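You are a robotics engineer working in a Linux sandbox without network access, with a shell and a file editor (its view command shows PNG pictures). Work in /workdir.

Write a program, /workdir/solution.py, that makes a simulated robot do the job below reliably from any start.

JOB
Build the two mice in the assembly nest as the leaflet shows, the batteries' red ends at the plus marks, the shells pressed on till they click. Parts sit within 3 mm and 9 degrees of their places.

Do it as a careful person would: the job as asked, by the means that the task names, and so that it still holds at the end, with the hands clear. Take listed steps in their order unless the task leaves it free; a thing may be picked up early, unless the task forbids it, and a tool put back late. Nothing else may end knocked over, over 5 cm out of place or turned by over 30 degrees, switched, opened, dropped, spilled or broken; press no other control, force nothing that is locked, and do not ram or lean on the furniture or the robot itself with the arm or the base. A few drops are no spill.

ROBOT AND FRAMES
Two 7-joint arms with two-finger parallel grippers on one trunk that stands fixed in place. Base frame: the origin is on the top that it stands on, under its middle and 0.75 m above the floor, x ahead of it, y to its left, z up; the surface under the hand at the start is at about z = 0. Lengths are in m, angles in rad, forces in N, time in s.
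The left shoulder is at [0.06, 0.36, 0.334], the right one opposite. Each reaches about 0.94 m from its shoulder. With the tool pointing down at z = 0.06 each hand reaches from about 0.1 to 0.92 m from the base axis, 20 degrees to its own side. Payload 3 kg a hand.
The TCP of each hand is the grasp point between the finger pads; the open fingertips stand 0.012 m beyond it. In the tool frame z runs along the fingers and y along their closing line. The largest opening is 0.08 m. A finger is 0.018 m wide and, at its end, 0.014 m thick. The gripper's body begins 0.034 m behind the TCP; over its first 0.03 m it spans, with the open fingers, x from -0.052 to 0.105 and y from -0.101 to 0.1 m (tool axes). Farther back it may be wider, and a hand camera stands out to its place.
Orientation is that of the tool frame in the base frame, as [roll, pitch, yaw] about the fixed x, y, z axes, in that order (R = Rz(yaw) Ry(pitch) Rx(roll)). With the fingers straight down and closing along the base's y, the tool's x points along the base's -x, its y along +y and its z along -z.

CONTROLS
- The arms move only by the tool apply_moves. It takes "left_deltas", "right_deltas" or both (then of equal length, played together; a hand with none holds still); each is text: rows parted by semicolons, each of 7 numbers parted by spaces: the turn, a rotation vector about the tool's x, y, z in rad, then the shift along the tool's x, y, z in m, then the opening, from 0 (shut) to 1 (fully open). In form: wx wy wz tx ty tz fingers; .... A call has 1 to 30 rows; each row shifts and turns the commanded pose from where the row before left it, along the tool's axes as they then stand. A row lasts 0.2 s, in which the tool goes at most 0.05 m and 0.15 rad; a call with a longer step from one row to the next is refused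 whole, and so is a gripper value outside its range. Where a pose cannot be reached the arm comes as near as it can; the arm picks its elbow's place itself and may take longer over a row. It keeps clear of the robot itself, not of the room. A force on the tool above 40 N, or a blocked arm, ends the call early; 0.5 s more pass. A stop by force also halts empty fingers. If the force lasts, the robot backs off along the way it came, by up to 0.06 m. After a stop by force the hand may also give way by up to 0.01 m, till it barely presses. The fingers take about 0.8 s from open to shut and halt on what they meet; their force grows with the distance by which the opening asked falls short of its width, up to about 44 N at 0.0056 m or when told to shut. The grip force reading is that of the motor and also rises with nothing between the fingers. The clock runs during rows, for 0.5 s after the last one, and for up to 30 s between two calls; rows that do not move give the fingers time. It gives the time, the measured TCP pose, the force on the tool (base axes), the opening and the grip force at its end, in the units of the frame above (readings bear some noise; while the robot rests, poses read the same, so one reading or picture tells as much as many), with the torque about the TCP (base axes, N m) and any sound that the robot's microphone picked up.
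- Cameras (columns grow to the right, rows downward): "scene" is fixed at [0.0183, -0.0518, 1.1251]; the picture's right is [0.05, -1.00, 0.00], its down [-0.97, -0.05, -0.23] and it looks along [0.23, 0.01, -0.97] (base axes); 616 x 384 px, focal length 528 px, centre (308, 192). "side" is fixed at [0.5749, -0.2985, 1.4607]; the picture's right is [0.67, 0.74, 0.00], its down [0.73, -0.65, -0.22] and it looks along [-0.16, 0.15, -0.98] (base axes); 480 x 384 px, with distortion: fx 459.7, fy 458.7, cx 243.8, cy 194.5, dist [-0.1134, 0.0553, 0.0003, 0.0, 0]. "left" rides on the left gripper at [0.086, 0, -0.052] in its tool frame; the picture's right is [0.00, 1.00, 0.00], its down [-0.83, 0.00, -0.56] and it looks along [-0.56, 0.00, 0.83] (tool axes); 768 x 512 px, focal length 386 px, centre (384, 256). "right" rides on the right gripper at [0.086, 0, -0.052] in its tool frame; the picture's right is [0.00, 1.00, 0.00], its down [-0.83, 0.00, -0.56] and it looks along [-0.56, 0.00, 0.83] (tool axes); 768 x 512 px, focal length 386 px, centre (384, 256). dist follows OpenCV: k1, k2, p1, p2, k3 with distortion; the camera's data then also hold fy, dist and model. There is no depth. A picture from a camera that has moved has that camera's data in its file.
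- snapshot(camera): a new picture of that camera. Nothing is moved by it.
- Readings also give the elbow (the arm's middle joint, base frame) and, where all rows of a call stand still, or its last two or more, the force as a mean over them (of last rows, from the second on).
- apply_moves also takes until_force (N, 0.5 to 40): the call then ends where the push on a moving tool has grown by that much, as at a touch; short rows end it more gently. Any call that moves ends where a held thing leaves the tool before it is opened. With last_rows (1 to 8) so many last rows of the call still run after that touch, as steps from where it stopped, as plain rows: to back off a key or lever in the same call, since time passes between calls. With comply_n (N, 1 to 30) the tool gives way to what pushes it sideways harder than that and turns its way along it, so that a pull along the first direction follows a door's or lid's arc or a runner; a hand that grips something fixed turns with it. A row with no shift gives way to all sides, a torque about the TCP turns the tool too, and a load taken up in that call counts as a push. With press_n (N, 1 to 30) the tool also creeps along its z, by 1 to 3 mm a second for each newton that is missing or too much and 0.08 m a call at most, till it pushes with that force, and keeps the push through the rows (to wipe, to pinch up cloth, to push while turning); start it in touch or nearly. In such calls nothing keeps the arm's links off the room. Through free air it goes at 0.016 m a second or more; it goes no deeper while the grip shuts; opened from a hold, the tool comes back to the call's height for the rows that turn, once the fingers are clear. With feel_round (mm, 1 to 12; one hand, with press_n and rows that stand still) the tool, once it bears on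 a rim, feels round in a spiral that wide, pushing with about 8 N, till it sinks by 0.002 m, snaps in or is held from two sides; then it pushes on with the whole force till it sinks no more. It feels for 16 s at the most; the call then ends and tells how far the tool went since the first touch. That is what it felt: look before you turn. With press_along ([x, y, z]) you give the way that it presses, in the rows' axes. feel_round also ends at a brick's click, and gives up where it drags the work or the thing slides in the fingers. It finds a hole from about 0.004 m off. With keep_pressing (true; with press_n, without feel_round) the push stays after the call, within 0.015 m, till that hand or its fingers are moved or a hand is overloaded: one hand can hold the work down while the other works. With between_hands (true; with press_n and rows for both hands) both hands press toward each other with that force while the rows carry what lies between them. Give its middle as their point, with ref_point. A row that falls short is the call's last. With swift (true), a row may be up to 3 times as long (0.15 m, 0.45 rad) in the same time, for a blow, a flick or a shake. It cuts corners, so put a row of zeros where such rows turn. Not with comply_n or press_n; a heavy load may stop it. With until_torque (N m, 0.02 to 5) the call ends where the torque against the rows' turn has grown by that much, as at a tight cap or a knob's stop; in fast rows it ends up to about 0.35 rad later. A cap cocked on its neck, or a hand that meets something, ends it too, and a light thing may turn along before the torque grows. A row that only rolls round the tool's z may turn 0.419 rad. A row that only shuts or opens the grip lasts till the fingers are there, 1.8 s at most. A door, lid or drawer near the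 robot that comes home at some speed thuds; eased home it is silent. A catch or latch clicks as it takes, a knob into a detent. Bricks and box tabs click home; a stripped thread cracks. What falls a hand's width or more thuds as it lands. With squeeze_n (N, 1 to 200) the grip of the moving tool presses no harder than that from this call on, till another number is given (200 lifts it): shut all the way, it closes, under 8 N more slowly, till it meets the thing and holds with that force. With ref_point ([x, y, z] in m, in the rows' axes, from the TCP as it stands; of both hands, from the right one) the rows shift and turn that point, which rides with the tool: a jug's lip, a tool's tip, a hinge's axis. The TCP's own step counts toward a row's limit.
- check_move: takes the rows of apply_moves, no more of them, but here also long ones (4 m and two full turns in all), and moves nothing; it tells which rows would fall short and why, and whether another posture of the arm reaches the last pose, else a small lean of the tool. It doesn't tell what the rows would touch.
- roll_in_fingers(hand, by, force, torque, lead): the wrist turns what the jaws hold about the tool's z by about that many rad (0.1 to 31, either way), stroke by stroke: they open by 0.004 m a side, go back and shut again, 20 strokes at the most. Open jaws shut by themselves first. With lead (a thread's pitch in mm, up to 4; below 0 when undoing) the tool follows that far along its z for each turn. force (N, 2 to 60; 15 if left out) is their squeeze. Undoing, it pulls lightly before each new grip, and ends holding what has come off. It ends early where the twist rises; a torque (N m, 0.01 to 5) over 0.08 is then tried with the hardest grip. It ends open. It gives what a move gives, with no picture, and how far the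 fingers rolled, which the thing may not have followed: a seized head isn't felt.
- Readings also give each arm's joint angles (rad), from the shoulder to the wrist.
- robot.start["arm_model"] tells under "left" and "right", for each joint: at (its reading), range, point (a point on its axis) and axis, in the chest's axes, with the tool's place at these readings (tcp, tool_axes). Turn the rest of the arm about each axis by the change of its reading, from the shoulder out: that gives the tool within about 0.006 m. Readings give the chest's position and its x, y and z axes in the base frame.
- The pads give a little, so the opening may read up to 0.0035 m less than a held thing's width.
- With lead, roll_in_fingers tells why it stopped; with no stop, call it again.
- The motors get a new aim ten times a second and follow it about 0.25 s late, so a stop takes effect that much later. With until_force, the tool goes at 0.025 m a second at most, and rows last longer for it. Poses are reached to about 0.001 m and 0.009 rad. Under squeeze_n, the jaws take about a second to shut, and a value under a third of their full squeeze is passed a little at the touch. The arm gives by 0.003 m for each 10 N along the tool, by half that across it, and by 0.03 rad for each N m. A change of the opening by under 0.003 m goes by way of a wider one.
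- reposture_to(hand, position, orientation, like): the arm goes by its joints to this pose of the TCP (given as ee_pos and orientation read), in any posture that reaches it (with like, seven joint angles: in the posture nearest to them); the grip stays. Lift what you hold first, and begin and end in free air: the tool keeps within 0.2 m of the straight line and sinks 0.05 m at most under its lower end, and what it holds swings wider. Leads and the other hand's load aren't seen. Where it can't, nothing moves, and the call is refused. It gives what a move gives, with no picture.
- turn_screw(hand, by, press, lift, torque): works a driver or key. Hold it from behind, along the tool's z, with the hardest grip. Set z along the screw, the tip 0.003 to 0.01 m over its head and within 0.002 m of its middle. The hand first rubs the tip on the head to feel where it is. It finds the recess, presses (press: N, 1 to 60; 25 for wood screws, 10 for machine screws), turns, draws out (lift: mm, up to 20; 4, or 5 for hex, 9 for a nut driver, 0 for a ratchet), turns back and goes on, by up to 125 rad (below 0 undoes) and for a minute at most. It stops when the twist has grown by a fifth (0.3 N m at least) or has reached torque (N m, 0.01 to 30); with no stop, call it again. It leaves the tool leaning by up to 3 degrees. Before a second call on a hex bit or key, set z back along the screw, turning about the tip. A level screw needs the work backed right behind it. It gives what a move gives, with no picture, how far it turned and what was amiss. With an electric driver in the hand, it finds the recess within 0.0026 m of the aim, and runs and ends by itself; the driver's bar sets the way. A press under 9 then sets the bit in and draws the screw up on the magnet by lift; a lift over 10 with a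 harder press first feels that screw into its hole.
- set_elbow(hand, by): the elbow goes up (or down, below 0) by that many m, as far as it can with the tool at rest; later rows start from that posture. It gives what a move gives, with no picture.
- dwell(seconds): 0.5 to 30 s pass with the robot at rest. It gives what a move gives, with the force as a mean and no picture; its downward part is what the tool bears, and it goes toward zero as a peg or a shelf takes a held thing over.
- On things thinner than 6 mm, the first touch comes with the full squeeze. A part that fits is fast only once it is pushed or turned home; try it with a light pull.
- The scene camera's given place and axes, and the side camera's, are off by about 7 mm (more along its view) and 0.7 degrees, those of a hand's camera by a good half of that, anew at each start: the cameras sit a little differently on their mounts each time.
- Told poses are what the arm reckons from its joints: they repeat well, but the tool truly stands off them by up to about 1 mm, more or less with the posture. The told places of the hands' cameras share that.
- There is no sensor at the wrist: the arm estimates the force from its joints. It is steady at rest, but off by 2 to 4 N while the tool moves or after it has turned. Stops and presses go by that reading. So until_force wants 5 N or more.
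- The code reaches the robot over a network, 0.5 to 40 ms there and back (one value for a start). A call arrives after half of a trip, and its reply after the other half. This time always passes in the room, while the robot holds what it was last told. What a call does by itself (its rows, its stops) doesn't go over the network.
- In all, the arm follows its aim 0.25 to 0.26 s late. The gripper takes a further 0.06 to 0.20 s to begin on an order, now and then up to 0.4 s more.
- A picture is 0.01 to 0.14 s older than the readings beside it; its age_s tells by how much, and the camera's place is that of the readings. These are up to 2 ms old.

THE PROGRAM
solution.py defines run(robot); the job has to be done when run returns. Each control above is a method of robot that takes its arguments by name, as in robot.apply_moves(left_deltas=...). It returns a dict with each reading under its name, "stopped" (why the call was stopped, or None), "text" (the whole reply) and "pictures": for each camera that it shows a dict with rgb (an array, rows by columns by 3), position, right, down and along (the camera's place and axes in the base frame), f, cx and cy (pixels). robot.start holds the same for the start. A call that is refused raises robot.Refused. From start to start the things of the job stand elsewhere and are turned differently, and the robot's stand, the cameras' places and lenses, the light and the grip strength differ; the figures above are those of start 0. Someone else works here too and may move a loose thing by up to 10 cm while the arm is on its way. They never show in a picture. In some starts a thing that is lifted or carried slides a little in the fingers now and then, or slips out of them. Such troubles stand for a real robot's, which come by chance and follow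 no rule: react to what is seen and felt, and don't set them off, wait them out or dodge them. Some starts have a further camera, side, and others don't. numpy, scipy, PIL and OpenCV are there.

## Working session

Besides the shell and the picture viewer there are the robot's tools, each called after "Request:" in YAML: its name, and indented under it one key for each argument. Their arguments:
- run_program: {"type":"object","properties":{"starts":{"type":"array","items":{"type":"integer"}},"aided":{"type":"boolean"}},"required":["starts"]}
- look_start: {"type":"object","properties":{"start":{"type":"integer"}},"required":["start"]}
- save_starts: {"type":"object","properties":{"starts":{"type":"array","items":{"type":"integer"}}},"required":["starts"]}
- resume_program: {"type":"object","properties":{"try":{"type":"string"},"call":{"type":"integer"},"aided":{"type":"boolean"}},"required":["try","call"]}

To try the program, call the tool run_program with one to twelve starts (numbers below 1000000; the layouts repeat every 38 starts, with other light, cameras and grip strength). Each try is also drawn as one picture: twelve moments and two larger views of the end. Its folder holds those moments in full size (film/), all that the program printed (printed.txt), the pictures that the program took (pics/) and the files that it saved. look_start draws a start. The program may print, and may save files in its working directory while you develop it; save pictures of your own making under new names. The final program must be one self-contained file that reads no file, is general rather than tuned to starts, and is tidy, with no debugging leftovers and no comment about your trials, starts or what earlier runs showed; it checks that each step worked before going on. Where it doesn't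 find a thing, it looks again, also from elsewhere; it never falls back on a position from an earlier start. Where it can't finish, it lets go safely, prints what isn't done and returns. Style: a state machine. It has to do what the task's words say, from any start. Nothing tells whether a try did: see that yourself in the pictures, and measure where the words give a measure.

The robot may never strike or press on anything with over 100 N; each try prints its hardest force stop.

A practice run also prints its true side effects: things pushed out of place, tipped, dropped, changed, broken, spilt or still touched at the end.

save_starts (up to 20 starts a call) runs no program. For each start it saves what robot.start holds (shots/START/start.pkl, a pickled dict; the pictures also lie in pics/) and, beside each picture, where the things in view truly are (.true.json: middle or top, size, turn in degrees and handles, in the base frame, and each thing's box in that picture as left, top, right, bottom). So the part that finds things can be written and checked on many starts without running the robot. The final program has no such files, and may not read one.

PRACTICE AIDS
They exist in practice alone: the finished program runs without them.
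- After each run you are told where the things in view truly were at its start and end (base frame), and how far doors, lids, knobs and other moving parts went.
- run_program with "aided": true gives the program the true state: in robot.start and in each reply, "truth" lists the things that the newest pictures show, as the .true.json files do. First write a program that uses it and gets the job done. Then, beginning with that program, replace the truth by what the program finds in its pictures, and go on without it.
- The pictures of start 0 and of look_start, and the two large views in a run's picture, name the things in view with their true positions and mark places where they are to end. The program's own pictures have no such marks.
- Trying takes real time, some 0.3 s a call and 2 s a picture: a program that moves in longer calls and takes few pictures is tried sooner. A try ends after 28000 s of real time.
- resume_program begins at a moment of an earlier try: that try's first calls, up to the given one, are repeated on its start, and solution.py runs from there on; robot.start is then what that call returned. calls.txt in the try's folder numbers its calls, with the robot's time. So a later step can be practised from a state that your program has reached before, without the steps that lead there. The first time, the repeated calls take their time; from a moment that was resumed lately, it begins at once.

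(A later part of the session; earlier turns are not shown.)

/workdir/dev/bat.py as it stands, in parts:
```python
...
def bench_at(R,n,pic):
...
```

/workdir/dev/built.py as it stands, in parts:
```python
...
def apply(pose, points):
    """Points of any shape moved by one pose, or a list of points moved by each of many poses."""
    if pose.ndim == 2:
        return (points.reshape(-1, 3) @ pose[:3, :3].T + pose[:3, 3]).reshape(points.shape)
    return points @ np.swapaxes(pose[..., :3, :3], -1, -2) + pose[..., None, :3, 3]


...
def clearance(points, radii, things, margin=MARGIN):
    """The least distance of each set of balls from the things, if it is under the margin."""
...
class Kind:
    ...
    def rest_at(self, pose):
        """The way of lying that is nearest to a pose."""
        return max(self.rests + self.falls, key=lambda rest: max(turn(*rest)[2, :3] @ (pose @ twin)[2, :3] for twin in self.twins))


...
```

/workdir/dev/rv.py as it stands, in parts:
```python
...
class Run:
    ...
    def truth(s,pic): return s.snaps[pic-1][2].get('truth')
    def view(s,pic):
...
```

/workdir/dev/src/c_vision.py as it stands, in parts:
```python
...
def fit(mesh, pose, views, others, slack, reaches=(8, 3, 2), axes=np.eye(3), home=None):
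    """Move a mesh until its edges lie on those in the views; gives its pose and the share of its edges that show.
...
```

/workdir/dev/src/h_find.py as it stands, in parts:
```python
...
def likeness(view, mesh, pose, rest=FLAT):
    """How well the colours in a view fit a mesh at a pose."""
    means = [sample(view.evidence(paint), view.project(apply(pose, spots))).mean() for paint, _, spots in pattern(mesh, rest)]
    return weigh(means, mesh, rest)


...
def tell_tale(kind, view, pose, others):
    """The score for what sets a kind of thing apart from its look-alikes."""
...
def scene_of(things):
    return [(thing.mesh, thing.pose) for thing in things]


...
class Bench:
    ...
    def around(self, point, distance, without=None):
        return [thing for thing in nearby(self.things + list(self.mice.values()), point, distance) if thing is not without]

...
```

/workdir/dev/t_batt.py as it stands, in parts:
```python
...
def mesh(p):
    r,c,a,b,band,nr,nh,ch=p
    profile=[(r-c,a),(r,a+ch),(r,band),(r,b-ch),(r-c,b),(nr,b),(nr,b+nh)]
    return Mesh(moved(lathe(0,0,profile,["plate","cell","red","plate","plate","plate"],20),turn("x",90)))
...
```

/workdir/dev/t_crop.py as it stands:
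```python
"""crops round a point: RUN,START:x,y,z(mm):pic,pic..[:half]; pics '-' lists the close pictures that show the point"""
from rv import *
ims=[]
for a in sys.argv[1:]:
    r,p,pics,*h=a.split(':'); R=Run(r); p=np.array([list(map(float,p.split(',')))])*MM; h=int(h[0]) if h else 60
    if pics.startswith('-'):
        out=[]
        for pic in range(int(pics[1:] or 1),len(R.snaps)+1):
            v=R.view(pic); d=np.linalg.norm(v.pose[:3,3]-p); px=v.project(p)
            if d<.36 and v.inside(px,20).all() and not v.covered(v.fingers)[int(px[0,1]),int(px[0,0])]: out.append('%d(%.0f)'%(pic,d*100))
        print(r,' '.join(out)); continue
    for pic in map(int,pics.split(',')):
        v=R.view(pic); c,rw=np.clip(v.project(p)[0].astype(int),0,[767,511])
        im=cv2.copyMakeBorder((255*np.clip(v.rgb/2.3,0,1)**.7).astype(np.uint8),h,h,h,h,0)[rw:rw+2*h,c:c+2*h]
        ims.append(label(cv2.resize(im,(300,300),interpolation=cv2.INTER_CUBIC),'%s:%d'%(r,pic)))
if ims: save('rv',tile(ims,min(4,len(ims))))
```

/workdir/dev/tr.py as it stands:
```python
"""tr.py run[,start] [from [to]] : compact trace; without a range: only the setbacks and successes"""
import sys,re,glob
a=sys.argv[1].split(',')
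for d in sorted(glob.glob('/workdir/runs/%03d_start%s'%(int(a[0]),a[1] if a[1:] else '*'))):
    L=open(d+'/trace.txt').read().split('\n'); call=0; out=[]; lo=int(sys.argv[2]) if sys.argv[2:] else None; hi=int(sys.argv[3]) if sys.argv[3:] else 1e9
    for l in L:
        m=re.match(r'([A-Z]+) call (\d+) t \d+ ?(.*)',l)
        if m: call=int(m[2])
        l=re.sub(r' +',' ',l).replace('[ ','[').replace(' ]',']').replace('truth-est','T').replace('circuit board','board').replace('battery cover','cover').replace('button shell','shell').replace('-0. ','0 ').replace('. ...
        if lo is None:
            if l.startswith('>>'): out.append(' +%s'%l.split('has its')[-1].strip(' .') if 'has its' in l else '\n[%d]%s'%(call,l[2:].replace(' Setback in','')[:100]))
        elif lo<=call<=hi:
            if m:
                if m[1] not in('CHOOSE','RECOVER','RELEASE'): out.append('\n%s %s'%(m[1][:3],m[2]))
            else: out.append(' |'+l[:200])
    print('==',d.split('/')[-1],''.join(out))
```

```bash
cd /workdir/dev; cat > q2.py <<'E'
from rv import *
R=Run('34,418'); T=R.truth(70); print(type(T)); print(str(T)[:900])
E
OMP_NUM_THREADS=1 python q2.py; cat trace_run.py | head -80
```

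```text
<class 'list'>
[{'name': 'white mouse base', 'centre': [0.365, -0.006, 0.028], 'size': [0.057, 0.106, 0.016], 'yaw': -90.0, 'tilt': 0, 'foot_top_z': [0.02, 0.037]}, {'name': 'circuit board', 'centre': [0.385, -0.005, 0.039], 'size': [0.036, 0.041, 0.017], 'yaw': -90.0, 'tilt': 0, 'foot_top_z': [0.031, 0.048]}, {'name': 'scroll wheel', 'centre': [0.393, -0.005, 0.045], 'size': [0.017, 0.021, 0.021], 'yaw': -90.0, 'tilt': 9, 'foot_top_z': [0.033, 0.057]}, {'name': 'red-tipped battery', 'centre': [0.349, -0.006, 0.033], 'size': [0.044, 0.01, 0.01], 'yaw': -90.0, 'tilt': 60, 'foot_top_z': [0.026, 0.04]}, {'name': 'small receiver', 'centre': [0.257, 0.092, 0.009], 'size': [0.016, 0.008, 0.018], 'yaw': 69.0, 'tilt': 0, 'foot_top_z': [0.0, 0.019]}, {'name': 'blue mouse base', 'centre': [0.366, -0.115, 0.028], 'size': [0.057, 0.106, 0.016], 'yaw': -89.0, 'tilt': 0, 'foot_top_z': [0.02, 0.037]}, {'name': 'circu
"""logging wrapper: trace.txt, rec.pkl (calls+replies), fits.pkl (what was fitted in which picture)"""
import re, built as S, dbg, pickle, time, os, sys, numpy as np, traceback, builtins, cv2
dbg.bind(S); d6=dbg.d6
np.set_printoptions(suppress=True,linewidth=200,precision=1)
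class Rec:
    def __init__(s,robot,log): s.r=robot; s.start=robot.start; s.Refused=robot.Refused; s.calls=[]; s.log=log; s.pics=0; s.truth=None; s.wait=0
    def __getattr__(s,k):
        f=getattr(s.r,k)
        def g(**kw):
            t=time.time()
            try: r=f(**kw)
            except s.Refused as e: s.calls.append((k,kw,str(e))); s.log('   REFUSED',k,kw.get('hand'),np.round(kw.get('position',0),3)*1e3,e); raise
            s.wait+=time.time()-t; q=dict(r); q['real']=time.time()-t
            if k=='snapshot':
                s.pics+=1; s.truth=r.get('truth'); q['pictures']={c:{**p,'rgb':cv2.imencode('.png',p['rgb'])[1]} for c,p in r['pictures'].items()}
            s.calls.append((k,kw,q))
            if r.get('stopped') and 'force on the tool changed' not in r['stopped'] or r.get('heard'): s.log('   call',len(s.calls),k,r.get('stopped'),r.get('heard'))
            return r
        return g
def run(robot,out='.',quiet=True,hook=None):
    f=open(out+'/trace.txt','w'); T0=time.time(); fits=[]; cur=['']; setbacks=[]
    def log(*a): builtins.print(*a,file=f,flush=True)
    def pr(*a):
        log('>>',*a)
        if not str(a[0]).startswith('The white mouse has') and not str(a[0]).startswith('The blue mouse has'): setbacks.append('[%d] %s'%(len(rec.calls),str(a[0])[:110]))
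    S.print=pr; rec=Rec(robot,log); job=S.Job(rec); J=S.Job
    def tr(t):
        c=[u for u in rec.truth or [] if u['name']==dbg.TN.get(t.kind.name) and 'centre' in u]
        if not c: return ''
        u=min(c,key=lambda u:np.linalg.norm(u['centre']-t.centre)); return 'truth-est %s tilt %s/%.0f'%((u['centre']-t.centre)*1e3,u['tilt'],np.degrees(S.lean(t.pose)))
    def keep(tag,t,view,others=()): fits.append((rec.pics,cur[0]+' '+tag,t.kind.name,t.mesh if t in job.bench.mice.values() else None,t.pose.copy(),view.pose,job.arm.pose,job.arm.width,[(o.kind.name,o.pose.copy()) for o in others]))
    def refit(thing,view,slack,reaches,also=()):
        p=thing.pose; J.refit(job,thing,view,slack,reaches,also); log('   refit',thing.kind.name,d6(p,thing.pose),'%.2f'%thing.score,'pic',rec.pics,tr(thing)); keep('refit',thing,view,also)
    def measure(view):
        g=job.arm.grip; r=J.measure_grip(job,view); s=S.step_of(job.arm.grip@S.inverse(g)); c=job.part.mesh.centre
        log('   grip',(S.apply(job.arm.grip,c)-S.apply(g,c))*1e3,np.degrees(s[3:]),'moved %.1f score %.2f w %.1f'%(r*1e3,job.part.score,job.arm.width*1e3),'pic',rec.pics,tr(job.part)); keep('held',job.part,view); return r
    def refresh(view,point,reach,stale=()):
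        r=J.refresh(job,view,point,reach,stale); log('   found','; '.join('%s %.2f'%(t.kind.name,t.score) for t in r),'pic',rec.pics)
        for t in r: keep('found',t,view)
        return r
    job.refit,job.measure_grip,job.refresh=refit,measure,refresh
    def wrap(name):
        def g():
            cur[0]=name; log(name.upper(),'call',len(rec.calls),'t %.0f'%(time.time()-T0),job.part.kind.name if job.part and name not in('choose','search') else '')
            try: return getattr(J,name)(job)
            finally:
                if name=='plan' and job.pick and job.pick.push is not None: log('   shove',job.pick.arm.name,job.pick.push[:3,3]*1e3,job.pick.pose[:3,3]*1e3,job.pick.pose[:3,2],job.pick.gap)
                elif name=='plan' and job.pick: log('   pick',job.pick.arm.name,'grip %d cost %.1f total %.1f gap %.0f'%((job.part.kind.grips+[job.pick.grip]).index(job.pick.grip),job.pick.grip.cost,job.pick.cost,job.pick.gap*1e3),job.part.centre*1e3,job.colours,job.pick.joints,tr(job.part))
                if name=='inspect' and job.put: log('   put',job.put.colour,'cost %.1f'%job.put.cost,job.put.pose[:3,3]*1e3,job.put.joints)
                if name=='lower': log('   lowered',d6(job.goal(),job.arm.pose),'F',job.arm.force,job.rig.sounds)
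                if name=='survey': log('   things','; '.join('%s %.2f'%(t.kind.name,t.score) for t in job.bench.things))
        return g
    for st in S.State:
        if st.name!='DONE': setattr(job,st.name.lower(),wrap(st.name.lower()))
    m=re.search(r'start(\d+)',os.getcwd()); N=int(m[1]) if m else 0
    if 380<=N<760: import x_drop; x_drop.install(job,S,log,N)
    try: hook(job,log) if hook else job.run()
    except Exception: log(traceback.format_exc()); setbacks.append(traceback.format_exc()[-500:])
    finally:
        if out=='.': pickle.dump((robot.start,rec.calls),open('rec.pkl','wb'))
        pickle.dump(fits,open(out+'/fits.pkl','wb'))
        builtins.print('\n'.join(setbacks[:5]+setbacks[5:][-2:]),'| real %.0fs wait %.0fs'%(time.time()-T0,rec.wait))
```

```bash
cd /workdir/dev; cat > q1.py <<'E'
from rv import *
R=Run(sys.argv[1])
for pic in map(int,sys.argv[2].split(',')):
    print('pic',pic)
    for t in R.truth(pic) or []:
        c=t.get('centre')
        if c and .29<c[0]<.44 and float(sys.argv[3])<c[1]<float(sys.argv[4]): print('  ',t['name'],c,t['yaw'],t['tilt'],t['foot_top_z'])
E
OMP_NUM_THREADS=1 python q1.py 34,418 70,97,104,129,130,131,201 -.17 -.06 | cut -c1-220;  OMP_NUM_THREADS=1 python q1.py 34,418 104,201 -.06 .05 | cut -c1-220
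```

```text
pic 70
   blue mouse base [0.366, -0.115, 0.028] -89.0 0 [0.02, 0.037]
   circuit board [0.386, -0.115, 0.039] -89.0 0 [0.031, 0.048]
   scroll wheel [0.394, -0.114, 0.045] -89.0 9 [0.033, 0.057]
   red-tipped battery [0.35, -0.116, 0.033] -89.0 2 [0.028, 0.039]
   small receiver [0.331, -0.116, 0.037] -90.0 0 [0.028, 0.047]
pic 97
   blue mouse base [0.364, -0.114, 0.028] -89.0 0 [0.02, 0.037]
   circuit board [0.383, -0.115, 0.039] -91.0 0 [0.031, 0.048]
   scroll wheel [0.391, -0.115, 0.045] -89.0 65 [0.031, 0.059]
   red-tipped battery [0.348, -0.114, 0.033] -89.0 3 [0.028, 0.039]
   small receiver [0.329, -0.117, 0.039] -89.0 42 [0.027, 0.051]
   blue button shell [0.394, -0.115, 0.04] -88.0 3 [0.023, 0.057]
pic 104
   blue mouse base [0.364, -0.114, 0.028] -88.0 0 [0.02, 0.037]
   circuit board [0.383, -0.114, 0.039] -89.0 0 [0.031, 0.048]
   scroll wheel [0.391, -0.114, 0.045] -89.0 45 [0.03, 0.06]
   red-tipped battery [0.348, -0.114, 0.033] -88.0 0 [0.028, 0.038]
   small receiver [0.328, -0.118, 0.039] -88.0 42 [0.027, 0.051]
   blue button shell [0.391, -0.114, 0.042] -89.0 0 [0.026, 0.057]
pic 129
   blue mouse base [0.364, -0.114, 0.028] -88.0 0 [0.02, 0.037]
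   circuit board [0.383, -0.114, 0.039] -89.0 0 [0.031, 0.048]
   scroll wheel [0.391, -0.114, 0.045] -89.0 45 [0.03, 0.06]
   red-tipped battery [0.348, -0.114, 0.033] -88.0 0 [0.028, 0.038]
   small receiver [0.328, -0.118, 0.039] -88.0 42 [0.027, 0.051]
   blue button shell [0.391, -0.114, 0.042] -89.0 0 [0.026, 0.057]
   blue battery cover [0.338, -0.115, 0.077] -89.0 1 [0.062, 0.093]
pic 130
   blue mouse base [0.364, -0.114, 0.028] -89.0 0 [0.02, 0.037]
   circuit board [0.384, -0.114, 0.039] -90.0 0 [0.031, 0.048]
   scroll wheel [0.391, -0.114, 0.045] -90.0 45 [0.03, 0.06]
   red-tipped battery [0.349, -0.114, 0.033] -89.0 0 [0.028, 0.038]
   small receiver [0.33, -0.117, 0.039] -91.0 42 [0.026, 0.051]
   blue button shell [0.392, -0.114, 0.042] -90.0 0 [0.026, 0.057]
   blue battery cover [0.338, -0.114, 0.043] -89.0 0 [0.028, 0.058]
pic 131
   blue mouse base [0.364, -0.114, 0.028] -90.0 0 [0.02, 0.037]
   circuit board [0.383, -0.114, 0.039] -91.0 0 [0.031, 0.048]
   scroll wheel [0.391, -0.114, 0.045] -90.0 45 [0.03, 0.06]
   red-tipped battery [0.348, -0.114, 0.033] -90.0 5 [0.028, 0.039]
   small receiver [0.33, -0.117, 0.039] -93.0 41 [0.026, 0.051]
   blue button shell [0.391, -0.114, 0.042] -90.0 0 [0.026, 0.057]
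   blue battery cover [0.337, -0.114, 0.043] -87.0 1 [0.027, 0.059]
pic 201
   blue mouse base [0.364, -0.116, 0.028] -91.0 0 [0.02, 0.037]
   circuit board [0.383, -0.116, 0.039] -91.0 0 [0.031, 0.048]
   scroll wheel [0.391, -0.116, 0.045] -91.0 45 [0.03, 0.06]
   red-tipped battery [0.348, -0.115, 0.033] -91.0 3 [0.028, 0.039]
   small receiver [0.33, -0.117, 0.039] -94.0 42 [0.026, 0.051]
   blue button shell [0.391, -0.116, 0.041] -91.0 0 [0.026, 0.056]
   blue battery cover [0.337, -0.115, 0.043] -90.0 1 [0.027, 0.059]
pic 104
   white mouse base [0.366, -0.005, 0.028] -90.0 0 [0.02, 0.037]
   circuit board [0.385, -0.005, 0.039] -90.0 0 [0.031, 0.048]
   scroll wheel [0.393, -0.004, 0.045] -90.0 9 [0.033, 0.057]
   red-tipped battery [0.35, -0.005, 0.033] -90.0 60 [0.026, 0.04]
   small receiver [0.331, -0.005, 0.037] 91.0 0 [0.028, 0.047]
   white button shell [0.393, -0.005, 0.042] -90.0 0 [0.026, 0.057]
pic 201
   white mouse base [0.365, -0.005, 0.028] -90.0 0 [0.02, 0.037]
   circuit board [0.385, -0.004, 0.039] -90.0 0 [0.031, 0.048]
   scroll wheel [0.393, -0.004, 0.045] -91.0 9 [0.033, 0.057]
   red-tipped battery [0.35, -0.005, 0.033] -90.0 59 [0.026, 0.041]
   small receiver [0.33, -0.005, 0.037] 90.0 0 [0.028, 0.047]
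   white button shell [0.393, -0.005, 0.042] -90.0 0 [0.026, 0.057]
   white battery cover [0.339, -0.005, 0.042] -90.0 0 [0.026, 0.057]
```

```bash
cd /workdir/dev; python tr.py 34,399 425 600 | cut -c1-250 | head -32; echo; python tr.py 34,413 470 600 | cut -c1-250 | head -20
```

```text
== 034_start399 
INS 430 | grip [0.1 0.2 -0.2] [0 -0.1 0.6] moved 0.5 score 0.54 w 55.8 pic 86 T [-1.1 0.6 0.4] tilt 0/1 | put white cost 0.6 [379.1 94.4 40.5] [1 0.4 0 2.2 0 0.5 -2.2]
ALI 431 | LET FALL shell [383.9 130.2 86.7] 0.0 |>> Setback in ALIGN: TEST drop of the white shell
SEA 434 | found white shell 0.76 pic 87
EXA 438 | refit white base [0.3 0.7 0.5 -0.2 0 -0.1] 0.67 pic 88 T [-1.1 -0.2 -10.6] tilt 0/0 | found white shell 1.08 pic 88
PLA 440 | pick right grip 0 cost 0.0 total 1.4 gap 12 [317.7 124.1 26.1] ['white'] [0.6 0.5 0.5 2.2 0 0.7 1] T [180.3 53.9 -15.1] tilt 160/14
GRA 440 | refit white shell [0.2 -3.5 -1.2 -2.4 -1.2 4] 0.16 pic 89 T [180.6 54.9 -14.5] tilt 160/13 |>> Setback in GRASP: the white shell doesn't show where it lay
EXA 445 | refit white base [-1.9 -0.2 0 -0.1 -0.1 0.3] 0.68 pic 90 T [0.9 0 -10.6] tilt 0/1 | found white shell 0.95 pic 90 |>> Setback in EXAMINE: what seemed to be a white shell doesn't look like one from close by
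SEA 450 | found white shell 0.75 pic 91
EXA 452 | refit white base [0.4 0.6 -0.2 0 0 -0] 0.68 pic 92 T [0.5 -0.5 -10.4] tilt 0/1 | found white shell 0.93 pic 92 |>> Setback in EXAMINE: what seemed to be a white shell doesn't look like one from close by
SEA 454 | found white shell 0.91 pic 93
EXA 456 | refit blue base [-0.1 1.5 0.2 -0.1 -0.3 0.6] 0.47 pic 94 T [0.3 -1.1 -9.7] tilt 0/0 | found white shell 1.16 pic 94
PLA 458 | pick right grip 152 cost 4.1 total 4.7 gap 12 [304 -24.9 31.6] ['white'] [1 0 0 2.7 0 0.4 -2.2] T [194 202.9 -20.6] tilt 160/99
GRA 458 | refit white shell [0 0 -0.1 0 0.1 -0.1] 0.03 pic 95 T [194.1 202.9 -20.7] tilt 160/99 |>> Setback in GRASP: the white shell doesn't show where it lay
SEA 464 | found white shell 0.76 pic 96
EXA 469 | refit white base [-0.1 -0.2 -0.3 0 0 -0.2] 0.69 pic 97 T [0.6 -0.3 -10.1] tilt 0/1 | found white shell 0.95 pic 97 |>> Setback in EXAMINE: what seemed to be a white shell doesn't look like one from close by
SEA 471 | found white shell 1.07 pic 98
EXA 473 | refit white base [0.1 -0.1 0 0 0.2 0.1] 0.68 pic 99 T [0.4 -0.2 -10.2] tilt 0/1 | found white shell 1.00 pic 99 |>> Setback in EXAMINE: the white shell seems to lie elsewhere
EXA 475 | found white shell 1.05 pic 100 |>> Setback in EXAMINE: what seemed to be a white shell doesn't look like one from close by
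SEA 479 | found white shell 0.64 pic 101
EXA 481 | refit white base [0 0.4 -0.6 -0.1 0 0.1] 0.65 pic 102 T [0.4 -0.7 -9.6] tilt 0/1 | refit blue base [0.6 -0.1 0.3 0 0.3 -0.2] 0.49 pic 102 T [-0.3 -1 -10] tilt 0/0 | found white shell 0.70 pic 102 |>> Setback in EXAMINE: the white shell seem
EXA 483 | refit white base [0 -0.4 0.2 0 0.1 -0.1] 0.69 pic 103 T [0.3 -0.3 -9.8] tilt 0/1 | found white shell 1.04 pic 103 |>> Setback in EXAMINE: what seemed to be a white shell doesn't look like one from close by
SEA 485 | found white shell 0.98 pic 104
EXA 487 | refit white base [0 0 0.1 0 0 -0] 0.67 pic 105 T [0.3 -0.3 -9.9] tilt 0/1 | found white shell 1.04 pic 105 |>> Setback in EXAMINE: the white shell seems to lie elsewhere
EXA 489 | refit white base [0 0.2 -0.1 0 -0.1 0.1] 0.69 pic 106 T [0.3 -0.5 -9.8] tilt 0/1 | found white shell 0.96 pic 106 |>> Setback in EXAMINE: the white shell seems to lie elsewhere
EXA 491 | refit white base [0.2 0.2 -0.2 0 0.1 -0.2] 0.68 pic 107 T [0.1 -0.7 -9.7] tilt 0/1 | found white shell 1.02 pic 107 |>> Setback in EXAMINE: what seemed to be a white shell doesn't look like one from close by
SEA 493 | found white shell 0.67 pic 108
EXA 495 | refit white base [-0.3 -0.4 0.4 0 0 0.1] 0.67 pic 109 T [0.4 -0.3 -10.1] tilt 0/1 | found white shell 0.99 pic 109 |>> Setback in EXAMINE: what seemed to be a white shell doesn't look like one from close by
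SEA 497 | found white shell 0.80 pic 110
EXA 499 | refit white base [-0.1 0.1 0 0 -0.1 -0.1] 0.66 pic 111 T [0.5 -0.3 -10.1] tilt 0/1 | found white shell 0.81 pic 111 |>> Setback in EXAMINE: what seemed to be a white shell doesn't look like one from close by
SEA 501 | found white shell 0.62 pic 112
EXA 503 | refit blue base [-0.5 -0.7 0.6 -0.2 -0.2 0.3] 0.54 pic 113 T [0.2 -0.4 -10.6] tilt 0/0 | found white shell 0.66 pic 113 |>> Setback in EXAMINE: what seemed to be a white shell doesn't look like one from close by

== 034_start413 
INS 478 | grip [0 0.1 -0] [-0.1 -1.7 0.1] moved 0.3 score 0.93 w 15.2 pic 83 T [-0.2 0.1 -0.2] tilt 0/2 | put white cost 0.3 [328 195.5 50.2] [1.2 0.5 -0.1 2 0 0.6 -2]
ALI 479 | LET FALL receiver [314.1 179.8 94.2] 0.0 |>> Setback in ALIGN: TEST drop of the receiver
SEA 482 | found white shell 1.43 pic 84
SEA 485 | found holder 1.39; white shell 1.49; receiver 1.03 pic 85
EXA 487 | refit white base [-0.3 -0.3 -0.6 0.3 0.2 -0.2] 0.68 pic 86 T [0 0.5 -9.9] tilt 0/1 | found white shell 1.41; receiver 1.23 pic 86
PLA 489 | pick left grip 300 cost 5.3 total 10.3 gap 6 [293.5 181.5 15.6] ['white'] [-1.1 0.5 1 2.9 -2.1 -0.1 1.2] T [-0.5 1.5 0.4] tilt 79/90
GRA 489 | REFUSED reposture_to left [394 331 217] it found no way there; nothing moved | call 498 reposture_to stopped (left hand): the arm was blocked (arm near the robot's body); the commanded pose is now the measured one None |>> Setback in GRASP:
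EXA 498 | refit white base [0.6 0.5 0.6 0.2 -0.1 0.2] 0.68 pic 87 T [-0.6 0.1 -10.5] tilt 0/1 | found white shell 1.37; receiver 1.13 pic 87
PLA 504 | pick right grip 300 cost 4.2 total 7.7 gap 12 [294 181.9 15.6] ['white'] [-0.2 1.6 1.4 2.3 -2.4 1.5 1.6] T [-1 1.1 0.4] tilt 79/90
GRA 504 | refit receiver [0 0.1 0.4 -2.7 -0.6 0.2] 0.43 pic 88 T [-0.8 0.8 -0.2] tilt 79/87 |>> Setback in GRASP: the receiver doesn't show where it lay
EXA 513 | refit white base [-0.7 -0.7 -0.7 0.1 0.1 -0] 0.63 pic 89 T [0.1 0.8 -9.8] tilt 0/1 | found white shell 1.49; receiver 0.98 pic 89 |>> Setback in EXAMINE: what seemed to be a receiver doesn't look like one from close by
SEA 521 | found white shell 1.51 pic 90
SEA 523 | found white shell 1.56; receiver 0.86 pic 91
EXA 525 | refit white base [0.2 0.1 0.1 0 0.1 -0] 0.60 pic 92 T [0 0.7 -9.9] tilt 0/1 | found white shell 1.49; receiver 0.88 pic 92 |>> Setback in EXAMINE: what seemed to be a receiver doesn't look like one from close by
SEA 527 | found white shell 1.50 pic 93
SEA 529 | found white shell 1.56; receiver 0.88 pic 94
EXA 531 | refit white base [0.3 0 0.2 0 0 -0.1] 0.60 pic 95 T [-0.3 0.7 -10.1] tilt 0/1 | found white shell 1.49; receiver 0.89 pic 95 |>> Setback in EXAMINE: what seemed to be a receiver doesn't look like one from close by
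SEA 533 | found white shell 1.50 pic 96
SEA 535 | found white shell 1.55 pic 97
```

```bash
cd /workdir/dev; cat src/h_find.py
```

```text
# ---------------------------------------------------------------- finding things

@functools.cache
def pattern(mesh, rest):
    """Spots that a mesh shows from above, as (paint, weight, spots): the most telling paint first, a ring round it last."""
    lying = resting(mesh, rest)
    points = apply(lying, mesh.points)
    low, high = points.min(0), points.max(0)
    step = np.sqrt(np.prod((high - low)[:2])) / 30
    rim = min(2 * MM + 0.25 * high[2], 0.015)
    grid = np.stack(np.meshgrid(*(np.arange(a - rim - 3 * step, b + rim + 3 * step, step) for a, b in zip(low, high[:2]))), -1)
    above = View(None, (1e4, 0.5, 0.5), shift(z=10) @ turn("x", 180), [])
    pixels = above.project(level(grid.reshape(-1, 2), 0))
    depth, _, paint, owner = above.cast(pixels, [(mesh, lying)])
    inside = (owner == 0) & (paint > 0)
    away = ndimage.distance_transform_edt(~inside.reshape(grid.shape[:2])).ravel() * step
    spots = apply(above.pose, above.rays(pixels) * np.where(inside, depth, 10 - min(high[2] / 2, 0.01))[:, None])
    paints, counts = np.unique(paint[inside], return_counts=True)
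    shares = np.sqrt(counts) / np.sqrt(counts).sum()
    telling = counts * np.linalg.norm(tone(PAINT_COLOURS[paints]) - tone(PAINT_COLOURS[0]), axis=1) ** 2
    groups = [(paints[k], shares[k], inside & (paint == paints[k])) for k in np.argsort(-telling)]
    groups.append((groups[0][0], -0.6, (away > rim) & (away < rim + 2 * step)))
    random = np.random.default_rng(0)
    return [(paint, weight, apply(inverse(lying), random.permutation(spots[chosen])[:int(50 * abs(weight)) + 2]))
            for paint, weight, chosen in groups]


def resting(mesh, rest):
    """The pose of a mesh that is turned over by rest and lies on the level z = 0, its middle over the origin."""
    turned = turn(*rest) @ shift(*-mesh.centre)
    return shift(z=-apply(turned, mesh.points)[:, 2].min()) @ turned


def likeness(view, mesh, pose, rest=FLAT):
    """How well the colours in a view fit a mesh at a pose."""
    means = [sample(view.evidence(paint), view.project(apply(pose, spots))).mean() for paint, _, spots in pattern(mesh, rest)]
    return weigh(means, mesh, rest)


def weigh(means, mesh, rest):
    """One score from the evidence for each part of a pattern; without its most telling paint it is nothing."""
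    return np.minimum(2 * means[0], 1) * sum(mean * np.float32(weight) for mean, (_, weight, _) in zip(means, pattern(mesh, rest)))


def cap_score(view, pose, others):
    """Round zero for a receiver's cap, and far below for the shadows and other dark things that look much like it.

    The cap is of one even colour, which is bluer than a shadow and ends at its outline.
    """
    outline = view.project(apply(pose, RECEIVER.mesh.points))
    grid = np.stack(np.meshgrid(*map(np.arange, outline.min(0).round() - 5, outline.max(0).round() + 6)), -1)
    depth, _, paint, _ = view.cast(grid.reshape(-1, 2), [(RECEIVER.mesh, pose)])
    nearest, colour, _, _ = view.cast(grid.reshape(-1, 2), scene_of(others) + view.fingers)
    cap = (paint == PAINT_NAMES.index("black")).reshape(grid.shape[:2])
    inward, outward = ndimage.distance_transform_edt(cap), ndimage.distance_transform_edt(~cap)
    core, ring = inward >= min(2, 0.55 * inward.max()), (outward > 1.5) & (outward < 3.7)
    logs = np.log(cv2.GaussianBlur(sample(view.rgb, grid), (0, 0), 0.7) + 0.03)
    light, blue = (values - np.median(values[core]) for values in (logs.mean(-1), logs[..., 2] - logs[..., 0]))
    alike = 1 / (1 + np.hypot(light / 0.15, blue / 0.08) ** 4)
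    explained = ((nearest < depth) | (colour @ TONES[0] < 0.5))[core.ravel()]
    return (alike[core].mean() - alike[ring].mean() - explained.mean()) / 2 + np.clip(-2 * np.median(blue[ring]), 0, 0.2) - 0.55


def slot_score(view, pose, end):
    """Zero for a button shell (end 1) that shows the wheel's slot and for a battery cover (end -1) that doesn't, else below."""
    spots = np.array([[(end * x, y, 25.5) for x in range(23, 36, 3)] for y in (0, -10, 10)]) * MM
    middle, *sides = np.median(tone(sample(view.rgb, view.project(apply(pose, spots)))), axis=1)
    slotted = np.clip((np.linalg.norm(middle - np.mean(sides, axis=0)) - 0.35) / 0.6, 0, 1)
    return -0.35 * (1 - slotted if end > 0 else slotted)


def axle_score(view, pose):
    """Above zero for a wheel, whose axle is yellower than its grey tyre, and below for edges that only happen to look like one."""
    outline = view.project(apply(pose, WHEEL.mesh.points))
    grid = np.stack(np.meshgrid(*map(np.arange, outline.min(0).round(), outline.max(0).round() + 1)), -1)
    paint = view.cast(grid.reshape(-1, 2), [(WHEEL.mesh, pose)])[2].reshape(grid.shape[:2])
    tyre, axle = ndimage.binary_erosion(paint == PAINT_NAMES.index("tyre"), iterations=2), paint == PAINT_NAMES.index("cream")
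    if tyre.sum() < 100 or axle.sum() < 20:
        return 0
    tyre, axle = (np.median(tone(sample(view.rgb, grid[mask])), axis=0) for mask in (tyre, axle))
    unlike = np.hypot((tyre[1] - axle[1] - 1) / 0.5, np.linalg.norm(tyre - tone(0.85 * PAINT_COLOURS[PAINT_NAMES.index("tyre")])) / 2)
    return max(0.35 * (1 - unlike ** 2), -0.2)


def tell_tale(kind, view, pose, others):
    """The score for what sets a kind of thing apart from its look-alikes."""
    if kind is WHEEL:
        cradled = any(gap(other.pose @ CRADLE, pose)[0] < 8 * MM for other in others if other.kind is HOLDER)
        return 0 if cradled else axle_score(view, pose)
    if kind is RECEIVER:
        seated = any(gap(other.pose @ kind.seat, pose)[0] < 1.5 * MM for other in others if other.kind in BASES.values())
        return 0 if seated else cap_score(view, pose, others)
    return slot_score(view, pose, 1 if kind in SHELLS.values() else -1) if kind.clicks and pose[2, 2] > 0.7 else 0


class Search:
    """A search for things in a few views, in which some known things are blanked out."""

    def __init__(self, views, blanked, supports):
        self.views = [(view, view.covered(view.fingers + scene_of(blanked))) for view in views]
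        self.others, self.supports = blanked + supports, supports

    def _plan(self, paint, unseen, origin, cell, shape):
        """The evidence for a paint on a level grid, or a given value where no view shows it; near views count most."""
        total, weight = np.full(shape, 1e-6 * unseen, np.float32), np.full(shape, 1e-6, np.float32)
        x, y = (origin[k] + cell * np.arange(shape[k], dtype=np.float32) for k in (0, 1))
        for view, covered in self.views:
            local = inverse(view.pose)[:3] @ np.array([(0, cell, 0, 0), (cell, 0, 0, 0), (*origin, 1)]).T
            lens = np.array([(view.focal, 0, view.middle[0]), (0, view.focal, view.middle[1]), (0, 0, 1)])
            free, evidence = (cv2.warpPerspective(image, lens @ local, shape[::-1], flags=cv2.INTER_LINEAR | cv2.WARP_INVERSE_MAP)
                              for image in ((~covered).astype(np.float32), view.evidence(paint)))
            ahead = local[2, 0] * np.arange(shape[1]) + local[2, 1] * np.arange(shape[0])[:, None] + local[2, 2] > 0
            place = view.pose[:3, 3].tolist()
            worth = (free > 0.99) * ahead * (0.1 / ((x[:, None] - place[0]) ** 2 + (y - place[1]) ** 2 + place[2] ** 2)) ** 5
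            total, weight = total + worth * evidence, weight + worth
        return (total / weight).astype(np.float32)

    def _seeds(self, kind, rest, area, count):
        """Poses within an area (two corners) at which the colours suggest a kind of thing, best first."""
        mesh, lying = kind.mesh, resting(kind.mesh, rest)
        size = np.ptp(apply(lying, mesh.points), axis=0)[:2].min()
        cell = np.clip(size / 14, 2 * MM, 6 * MM)
        low, border = np.array(area[0]), int((mesh.radius + 0.03) / cell)
        rows, columns = ((area[1] - low) / cell).astype(int) + 1
        shape = rows + 2 * border, columns + 2 * border
        plan = functools.cache(lambda paint, unseen, z: self._plan(paint, unseen, (*(low - border * cell), z * 2 * cell), cell, shape))

        def mean(pose, paint, weight, spots):
            cells = (apply(pose, spots) / (cell, cell, 2 * cell)).round().astype(int) + (border, border, 0)
            unseen = 0.5 if weight < 0 and kind is RECEIVER else 0.1    # or the shadow beside a known thing would pass for it
            return sum(plan(paint, unseen, z)[i:i + rows, j:j + columns] for i, j, z in cells) / len(cells)

        turned = [turn("z", yaw) @ lying for yaw in kind.yaws]
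        scores = np.array([weigh([mean(pose, *group) for group in pattern(mesh, rest)], mesh, rest) for pose in turned])
        seeds, reach, least = [], int(0.7 * size / cell) + 1, max(0.12, 0.45 * scores.max())
        for _ in range(count):
            _, i, j = np.unravel_index(scores.argmax(), scores.shape)
            if scores[:, i, j].max() < least:
                break
            window = scores[:, max(i - reach, 0):i + reach + 1, max(j - reach, 0):j + reach + 1]
            enough = 0.75 * window.max()
            while window.max() > enough:
                which, k, m = np.unravel_index(window.argmax(), window.shape)
                seeds.append(shift(*(low + cell * np.array([max(i - reach, 0) + k, max(j - reach, 0) + m]))) @ turned[which])
                window[np.cos((np.array(kind.yaws) - kind.yaws[which]) * DEG) > 0.6] = 0
            window[:] = 0
        return seeds

    def _traces(self, kind, rest, area, count, tile=48, border=96):
        """Poses within an area at which the edges in the first view suggest a kind of thing, best first."""
        (view, covered), mesh, lying = self.views[0], kind.mesh, resting(kind.mesh, rest)
        grain = np.pad(view.grain * ~covered, ((0, 0), (border, border), (border, border)))
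        height, peaks = apply(lying, mesh.centre)[2], []
        for middle in np.mgrid[tile:covered.shape[1]:2 * tile, tile:covered.shape[0]:2 * tile].reshape(2, -1).T:
            spot = view.on_level(middle[None], height)[0]
            if np.abs(np.clip(spot[:2], *area) - spot[:2]).max() > 0.04 or np.linalg.norm(spot - view.pose[:3, 3]) > 0.4:
                continue
            for turned in (turn("z", yaw) @ lying for yaw in range(0, 180 if rest is FLAT else 360, 20)):
                edges = Edges(view, mesh, shift(*spot[:2]) @ turned, [], 1)
                marks = np.c_[np.abs(edges.across @ BEARINGS.T).argmax(1), edges.pixels.round() + border - tile].astype(int)[::2]
                if len(marks) > 10:
                    match = np.average([grain[k, j:j + 2 * tile:2, i:i + 2 * tile:2] for k, i, j in marks], 0, edges.worth[::2])
                    peaks.append((match.max(), middle - tile + 2 * np.array(np.unravel_index(match.argmax(), match.shape))[::-1], turned))
        seeds = []
        for _, pixel, turned in sorted(peaks, key=lambda peak: -peak[0])[:20 * count]:
            ground = height_of(self.supports, view.on_level(pixel[None], height + 0.005)[0])
            spot = view.on_level(pixel[None], height + ground)[0, :2]
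            if (np.clip(spot, *area) == spot).all() and sum(np.linalg.norm(spot - seed[:2, 3]) < mesh.radius for seed in seeds) < 2:
                seeds.append(shift(*spot) @ turned)
        return seeds[:count]

    def _clearest(self, mesh, rest, pose):
        """The close views that show all of a thing, or else the nearest that does, or else those that show most of it."""
        spots = apply(pose, np.vstack([spots for _, weight, spots in pattern(mesh, rest) if weight > 0]))
        shares, distances = {}, {view: np.linalg.norm(view.pose[:3, 3] - spots.mean(0)) for view, _ in self.views}
        for view, covered in self.views:
            pixels = view.project(spots)
            column, row = pixels[view.inside(pixels)].astype(int).T
            shares[view] = (~covered[row, column]).sum() / len(spots)
        whole = sorted((view for view in shares if shares[view] > 0.9), key=distances.get)
        most = [view for view in sorted(shares, key=shares.get, reverse=True)[:2] if shares[view] > 0.15]
        return [view for view in whole if distances[view] < 0.25] or whole[:1] or most

    def settle(self, kind, pose):
        """The thing that the views show at about this pose."""
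        mesh, centre = kind.mesh, apply(pose, kind.mesh.centre)
        rest = kind.rest_at(pose)
        others, views = nearby(self.others, centre, mesh.radius), self._clearest(mesh, rest, pose)
        if not views:
            return Thing(mesh, pose, kind)
        toward = views[0].pose[:3, 3] - centre
        reach = int(np.clip((0.003 + mesh.radius / 8) * views[0].focal / np.linalg.norm(toward), 5, 18))

        def attempt(seed, rise, tilt):
            found, score = fit(mesh, seed, views, scene_of(others), (8, 8, rise, tilt, tilt, 10), (reach, 4, 2))
            score += max(likeness(view, mesh, found, rest) + tell_tale(kind, view, found, others) for view in views)
            return Thing(mesh, upright(kind, found, UP), kind, score)

        best = attempt(pose, 0.35, 0.4) if rest is FLAT else attempt(pose, 1, 5)
        if self.supports and not (kind in (WHEEL, RECEIVER) and rest is FLAT) and clearance(centre[None], mesh.radius, others) < 0:
            ways = range(0, 360, 60) if 0.3 < best.score < 1.25 else ()
            for seed in [best.pose] + [about(centre, turn("z", way) @ turn("y", 18) @ turn("z", -way)) @ pose for way in ways]:
                leaning = attempt(shift(*toward * 0.005 / toward[2]) @ seed, 6, 8)
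                best = leaning if leaning.score > best.score + 0.03 else best
            if all(other.kind in (NEST, HOLDER) for other in others if lies_over(best, other) and best.centre[2] > other.pose[2, 3]):
                best.pose = grounding(best, toward, others) @ best.pose
        return best

    def candidates(self, kind, rests, area):
        """Things of a kind that may lie in an area, each with its score."""
        for rest in rests:
            for pose in (self._traces if kind is WHEEL else self._seeds)(kind, rest, area, kind.seeds):
                yield self.settle(kind, shift(z=height_of(self.supports, apply(pose, kind.mesh.centre))) @ pose)


def grounding(thing, sight, others):
    """The shift along the line of sight, which one picture hardly tells, that makes a thing rest on what is under it."""
    rises = np.arange(-3.5, 6.1, 0.5) * MM
    shifts = rises[:, None] * sight / sight[2]
    room = clearance(thing.points + shifts[:, None], 0, others + [TABLE], 3.5 * MM)
    return shift(*shifts[np.argmin(np.abs(room) + np.abs(rises) / 4)])


def overlap(a, b):
    """Whether the middle of either thing lies over the other."""
    def over(one, other):
        spot = apply(inverse(other.pose), np.r_[one.centre[:2], other.centre[2]])
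        return (np.abs(spot - other.mesh.centre) < (other.mesh.high - other.mesh.low) / 2 + 2 * MM).all()
    return over(a, b) or over(b, a)


def coincides(thing, others):
    return any(np.linalg.norm(thing.centre - other.centre) < thing.mesh.radius / 2 for other in others)


def favour(things, likelier, margin):
    """The things, without those that don't score better by a margin than a likelier one in the same place."""
    return [thing for thing in things if thing in likelier or not any(
        overlap(thing, other) and other.score > max(other.kind.least, thing.score - margin) for other in likelier)]


def lies_over(upper, lower):
    outlines = [cv2.convexHull((thing.points[:, :2] / MM).astype(np.float32)) for thing in (upper, lower)]
    return cv2.intersectConvexConvex(*outlines)[0] > 3


def scene_of(things):
    return [(thing.mesh, thing.pose) for thing in things]


def nearby(things, point, distance):
    return [thing for thing in things if np.linalg.norm(thing.centre - point) < thing.mesh.radius + distance + 0.03]


def height_of(things, point):
    """How high the things reach at a point."""
    above = View(None, (1e4, 0.5, 0.5), shift(*point[:2], 1) @ turn("x", 180), [])
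    depth = above.cast(np.array([(0.0, 0.0), (40, 40), (-40, -40)]), scene_of(things))[0]
    return max(1 - np.median(depth), 0)


class Bench:
    """What is known to lie on the bench."""

    def __init__(self, space):
        self.space = space
        self.things = []
        self.mice = {}              # by colour: the base in the nest, with all that is built on it
        self.built = []             # the parts that are in the mice
        self.ghosts = []            # things that a closer look didn't bear out
        self.upset = set()          # kinds that have fallen or been moved, and may lie anyhow

    def of(self, *kinds):
        return [thing for thing in self.things if thing.kind in kinds]

    @property
    def nest(self):
        return self.of(NEST)[0]

    @property
    def parts(self):
        return [thing for thing in self.things if thing.kind.grips]

    def around(self, point, distance, without=None):
        return [thing for thing in nearby(self.things + list(self.mice.values()), point, distance) if thing is not without]

    def missing(self):
        wanted = Counter({kind: kind.count for tier in SEARCH_ORDER for kind in tier})
        return wanted - Counter(thing.kind for thing in self.things + self.built)

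    def area(self, kind):
        """The corners of the area where a kind of thing may lie."""
        if kind is NEST:
            return np.array([(0.05, -0.6), (0.5, 0.5)])
        x, y = self.nest.pose[:2, 3]
        if kind is LEAFLET:
            return np.array([(x + 0.19, y - 0.1), (x + 0.3, y + 0.11)])
        return np.array([(-0.06, y - 0.62), (0.71, y + 0.6)] if kind in self.upset else [(-0.02, y - 0.54), (0.68, y + 0.495)])

    def scan(self, views, stale=(), window=(-np.inf, np.inf)):
        """Look within a window (two corners) for all that is missing, and afresh for the stale things; gives what was found."""
        self.things = [thing for thing in self.things if thing not in stale]
        known = len(self.things)
        for tier in SEARCH_ORDER:
            wanted, found = self.missing(), []
            for kind in tier:
                if wanted[kind] and (kind is NEST or self.of(NEST)):
                    hints = [thing for thing in stale if thing.kind is kind]
                    found += self._candidates(kind, views, np.clip(self.area(kind), *window), hints)
            taken = [thing for thing in self.built if thing.kind in tier]
            for thing in sorted((thing for thing in found if not coincides(thing, taken)), key=lambda thing: -thing.score):
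                clash = lies_over if thing.kind is RECEIVER else overlap
                if thing.score > thing.kind.least and wanted[thing.kind] > 0 and not any(clash(thing, other) for other in self.of(*tier)):
                    self.things.append(thing)
                    wanted[thing.kind] -= 1
        return self.things[known:]

    def _candidates(self, kind, views, area, hints):
        mice = list(self.mice.values())
        supports = self.of(NEST, HOLDER) + mice if kind.perches or kind is WHEEL or kind in self.upset else []
        if kind not in self.upset:
            supports = [thing for thing in supports if thing not in mice]
        search = Search(views, [thing for thing in self.space.stands + self.things + mice if thing not in supports], supports)
        guesses = [holder.pose @ CRADLE for holder in self.of(HOLDER)] if kind is WHEEL else []
        rests = () if kind in (WHEEL, LEAFLET) else kind.rests
        if kind is LEAFLET:     # its print hides its colour, so its whole area is tried
            guesses = [shift(*spot) for spot in itertools.product(*map(np.arange, *area, (0.025, 0.025)))]
        if kind in self.upset:
            guesses += [mouse.pose @ kind.seat for mouse in mice if kind not in BASES.values()]
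            rests = kind.rests + kind.falls
        guessed = [search.settle(kind, pose) for pose in guesses]
        areas = [area] + [hint.centre[:2] + [(-0.025,), (0.025,)] for hint in hints if kind in self.upset]
        found = guessed + [thing for area in areas for thing in search.candidates(kind, rests, area)]
        ghosts = [ghost for ghost in self.ghosts if ghost.kind is kind]
        found = [search.settle(kind, hint.pose) for hint in hints] + [thing for thing in found if not coincides(thing, ghosts)]
        if kind is RECEIVER:    # the cap of a lying one looks like a standing one, and its plug much like the table
            return favour(found, [thing for thing in found if abs(thing.pose[2, 2]) < 0.5], 0.38)
        if kind is BOARD:       # its underside has few edges, which are easily matched
            return favour(found, [thing for thing in found if thing.pose[2, 2] > 0], 0.2)
        return favour(found, guessed, 0.15) if kind is WHEEL else found
```

```bash
cd /workdir/dev; export OMP_NUM_THREADS=1; python t_crop.py 34,399:498,178,11:-86; cat t_up.py; python tr.py 34,399 500 900 | cut -c1-120 | tail -8
```

```text
34,399 99(22) 100(18) 101(19) 103(21) 104(23) 105(23) 107(24) 108(26) 109(24) 110(24) 115(23) 116(21) 117(21) 120(25) 122(35) 128(23) 129(23) 130(20) 131(21) 132(30) 133(32)
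"""candidates for an upset kind in recorded pictures: RUN,START:pic:kindword"""
from bat import *
ims=[]
for a in sys.argv[1:]:
    r,pic,word=a.split(':'); R=Run(r); pic=int(pic); v=R.view(pic); rig,b=bench_at(R,int(r.split(',')[1]),pic); k=KD.get(word) or next(k for n,k in KD.items() if word.replace('_',' ') in n)
    mid=v.on_level(v.middle[None],0)[0]; u=min((u for u in R.truth(pic) if u['name']==TN[k.name]),key=lambda u:np.linalg.norm(u['centre']-mid))
    H=[Thing(k.mesh,f[4],k) for f in R.fits if f[0]==pic and f[2]==k.name and f[3] is None and np.linalg.norm(apply(f[4],k.mesh.centre)[:2]-u['centre'][:2])<.04][:1]
    b.things=[t for t in b.things if t.kind is not k]; b.upset.add(k); t0=time.time(); keep=S.favour; S.favour=lambda t,l,m:t
    F=b._candidates(k,[v],np.clip(b.area(k),mid[:2]-.14,mid[:2]+.14),H); S.favour=keep
    F=sorted((t for t in F if np.linalg.norm(t.centre[:2]-u['centre'][:2])<.025),key=lambda t:-t.score); by={}
    for t in F: by.setdefault(k.rest_at(t.pose),t)
    print(a,'%.0fs tilt'%(time.time()-t0),u['tilt'],'|',' '.join('%s%s: %.2f err%.0f lean%.0f;'%(*q,t.score,np.linalg.norm(t.centre-u['centre'])*1e3,lean(t.pose)/DEG) for q,t in by.items()),flush=True)
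    if F: ims.append(label(draw(v,[(k.mesh,F[0].pose,[])],300),a))
pickle.dump(ims,open('/tmp/tum_%s.pkl'%sys.argv[1],'wb'))
EXA 533 | refit white base [0.6 0.5 -0.2 0 0.1 -0.1] 0.71 pic 128 T [-0.1 0 -9.8] tilt 0/1 | refit blue base [0.5 0.2 -0
SEA 535 | found white shell 0.72 pic 129
EXA 537 | refit white base [0.1 0.3 -0.1 0.1 0.1 -0] 0.72 pic 130 T [-0.2 -0.3 -9.7] tilt 0/1 | found white shell 0.80 p
SEA 539 | found pic 131
SEA 541 | found pic 132
SEA 543 | found white shell 0.68 pic 133
EXA 545 | refit white base [-0.9 0.9 -0.3 0 0.1 0] 0.70 pic 134 T [0.7 -1.2 -9.4] tilt 0/1 | found pic 134 |>> Setback i
FIN 547 |>> Not built in: the white mouse's white shell, the white mouse's white cover, the blue mouse's blue cover |
```

```bash
cd /workdir/dev; export OMP_NUM_THREADS=1; python t_crop.py 34,399:498,178,11:99,100,101,116:110; (python t_up.py 34,399:100:white_button & python t_up.py 34,399:116:white_button; wait) 2>&1 | cut -c1-250
```

```text
34,399:100:white_button 31s tilt 160 | y164: 1.04 err1 lean160; y0: 0.85 err20 lean3; y-90: 0.58 err21 lean94;
34,399:116:white_button 47s tilt 160 | y164: 1.06 err1 lean160;
```

View /workdir/v/rv.png

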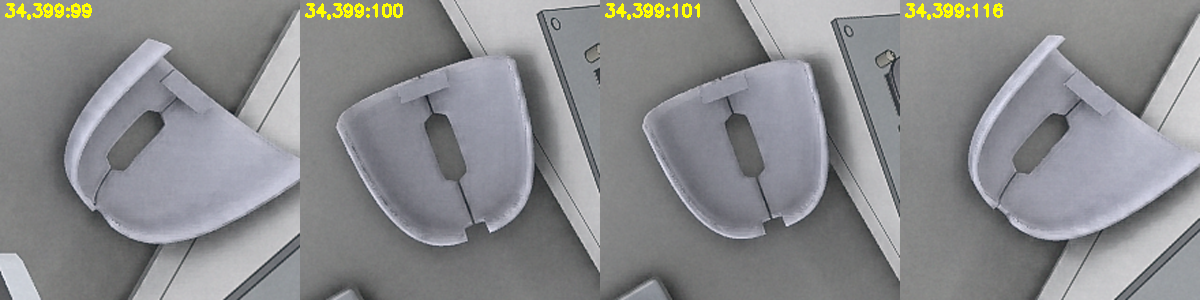

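```bash
cd /workdir/dev; export OMP_NUM_THREADS=1; cat > q3.py <<'E'
from bat import *
R=Run(sys.argv[1]); word=sys.argv[2]
for f in R.fits:
    if f[1].endswith('found') and word in f[2] and f[0]>=int(sys.argv[3]) and f[1].startswith('exam'):
        pic=f[0]; v=R.view(pic); k=KD[f[2]]; p=f[4]; rig,b=bench_at(R,int(sys.argv[1].split(',')[1]),pic)
        b.things=[t for t in b.things if t.kind is not k]; c=apply(p,k.mesh.centre); o=b.around(c,k.mesh.radius)
        us=[u for u in R.truth(pic) if u['name']==TN[k.name]]; err=min([np.linalg.norm(u['centre']-c)*1e3 for u in us]+[999])
        q,e=fit(k.mesh,p,[v],S.scene_of(o),(.1,.1,.1,.1,.1,.1),(2,)); rest=k.rest_at(p)
        print(pic,rest,'err %.0f edge %.2f like %.2f tell %.2f'%(err,e,S.likeness(v,k.mesh,p,rest),S.tell_tale(k,v,p,o)),(c*1e3).round(),'room %.1f'%(S.clearance(apply(p,k.mesh.points)[None],0,o+[S.TABLE])[0]*1e3),flush=True)
E
python q3.py 34,399 "white button" 87 2>&1 | tail -30; sed -n 1,140p src/c_vision.py | grep -n -A28 "^PAINTS"
```

```text
88 ('y', 0) err 189 edge 0.75 like 0.33 tell -0.00 [318. 124.  26.] room -5.0
90 ('y', -90) err 209 edge 0.63 like 0.32 tell 0.00 [308. 101.  51.] room -3.5
92 ('y', 0) err 191 edge 0.38 like 0.33 tell -0.00 [315. 125.  18.] room -4.4
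94 ('y', -90) err 281 edge 0.53 like 0.45 tell 0.00 [304. -25.  32.] room -3.6
97 ('y', 0) err 200 edge 0.80 like 0.41 tell -0.25 [315.  98.  28.] room -5.6
99 ('y', 164) err 1 edge 0.57 like 0.43 tell 0.00 [497. 178.  11.] room 0.4
100 ('y', 164) err 1 edge 0.69 like 0.35 tell 0.00 [497. 178.  11.] room 0.7
102 ('y', -90) err 116 edge 0.24 like 0.45 tell 0.00 [401. 120.  38.] room -1.5
103 ('y', -90) err 132 edge 0.62 like 0.40 tell 0.00 [378. 132.  41.] room -1.0
105 ('y', -90) err 195 edge 0.49 like 0.37 tell 0.00 [314. 122.  39.] room -3.2
106 ('y', 0) err 156 edge 0.76 like 0.21 tell -0.00 [352. 125.  27.] room -5.6
107 ('y', -90) err 179 edge 0.68 like 0.33 tell 0.00 [326. 134.  38.] room -3.0
109 ('y', 0) err 156 edge 0.80 like 0.19 tell -0.00 [353. 124.  33.] room -5.8
111 ('y', -90) err 218 edge 0.49 like 0.33 tell 0.00 [306.  78.  41.] room -0.6
113 ('y', -90) err 287 edge 0.14 like 0.24 tell 0.00 [333. -56.  30.] room -3.2
115 ('y', -90) err 109 edge 0.42 like 0.37 tell 0.00 [411. 121.  41.] room -3.4
116 ('y', -90) err 101 edge 0.65 like 0.37 tell 0.00 [412. 134.  38.] room -0.1
118 ('y', -90) err 220 edge 0.14 like 0.06 tell 0.00 [327.  44.  46.] room -1.7
120 ('y', -90) err 198 edge 0.50 like 0.34 tell 0.00 [311. 120.  39.] room -3.7
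127 ('y', -90) err 153 edge 0.27 like 0.40 tell 0.00 [409.  57.  40.] room -4.6
128 ('y', 0) err 141 edge 0.58 like 0.18 tell -0.06 [414.  66.  28.] room -4.9
130 ('y', -90) err 99 edge 0.57 like 0.23 tell 0.00 [426. 115.  36.] room -4.0
```

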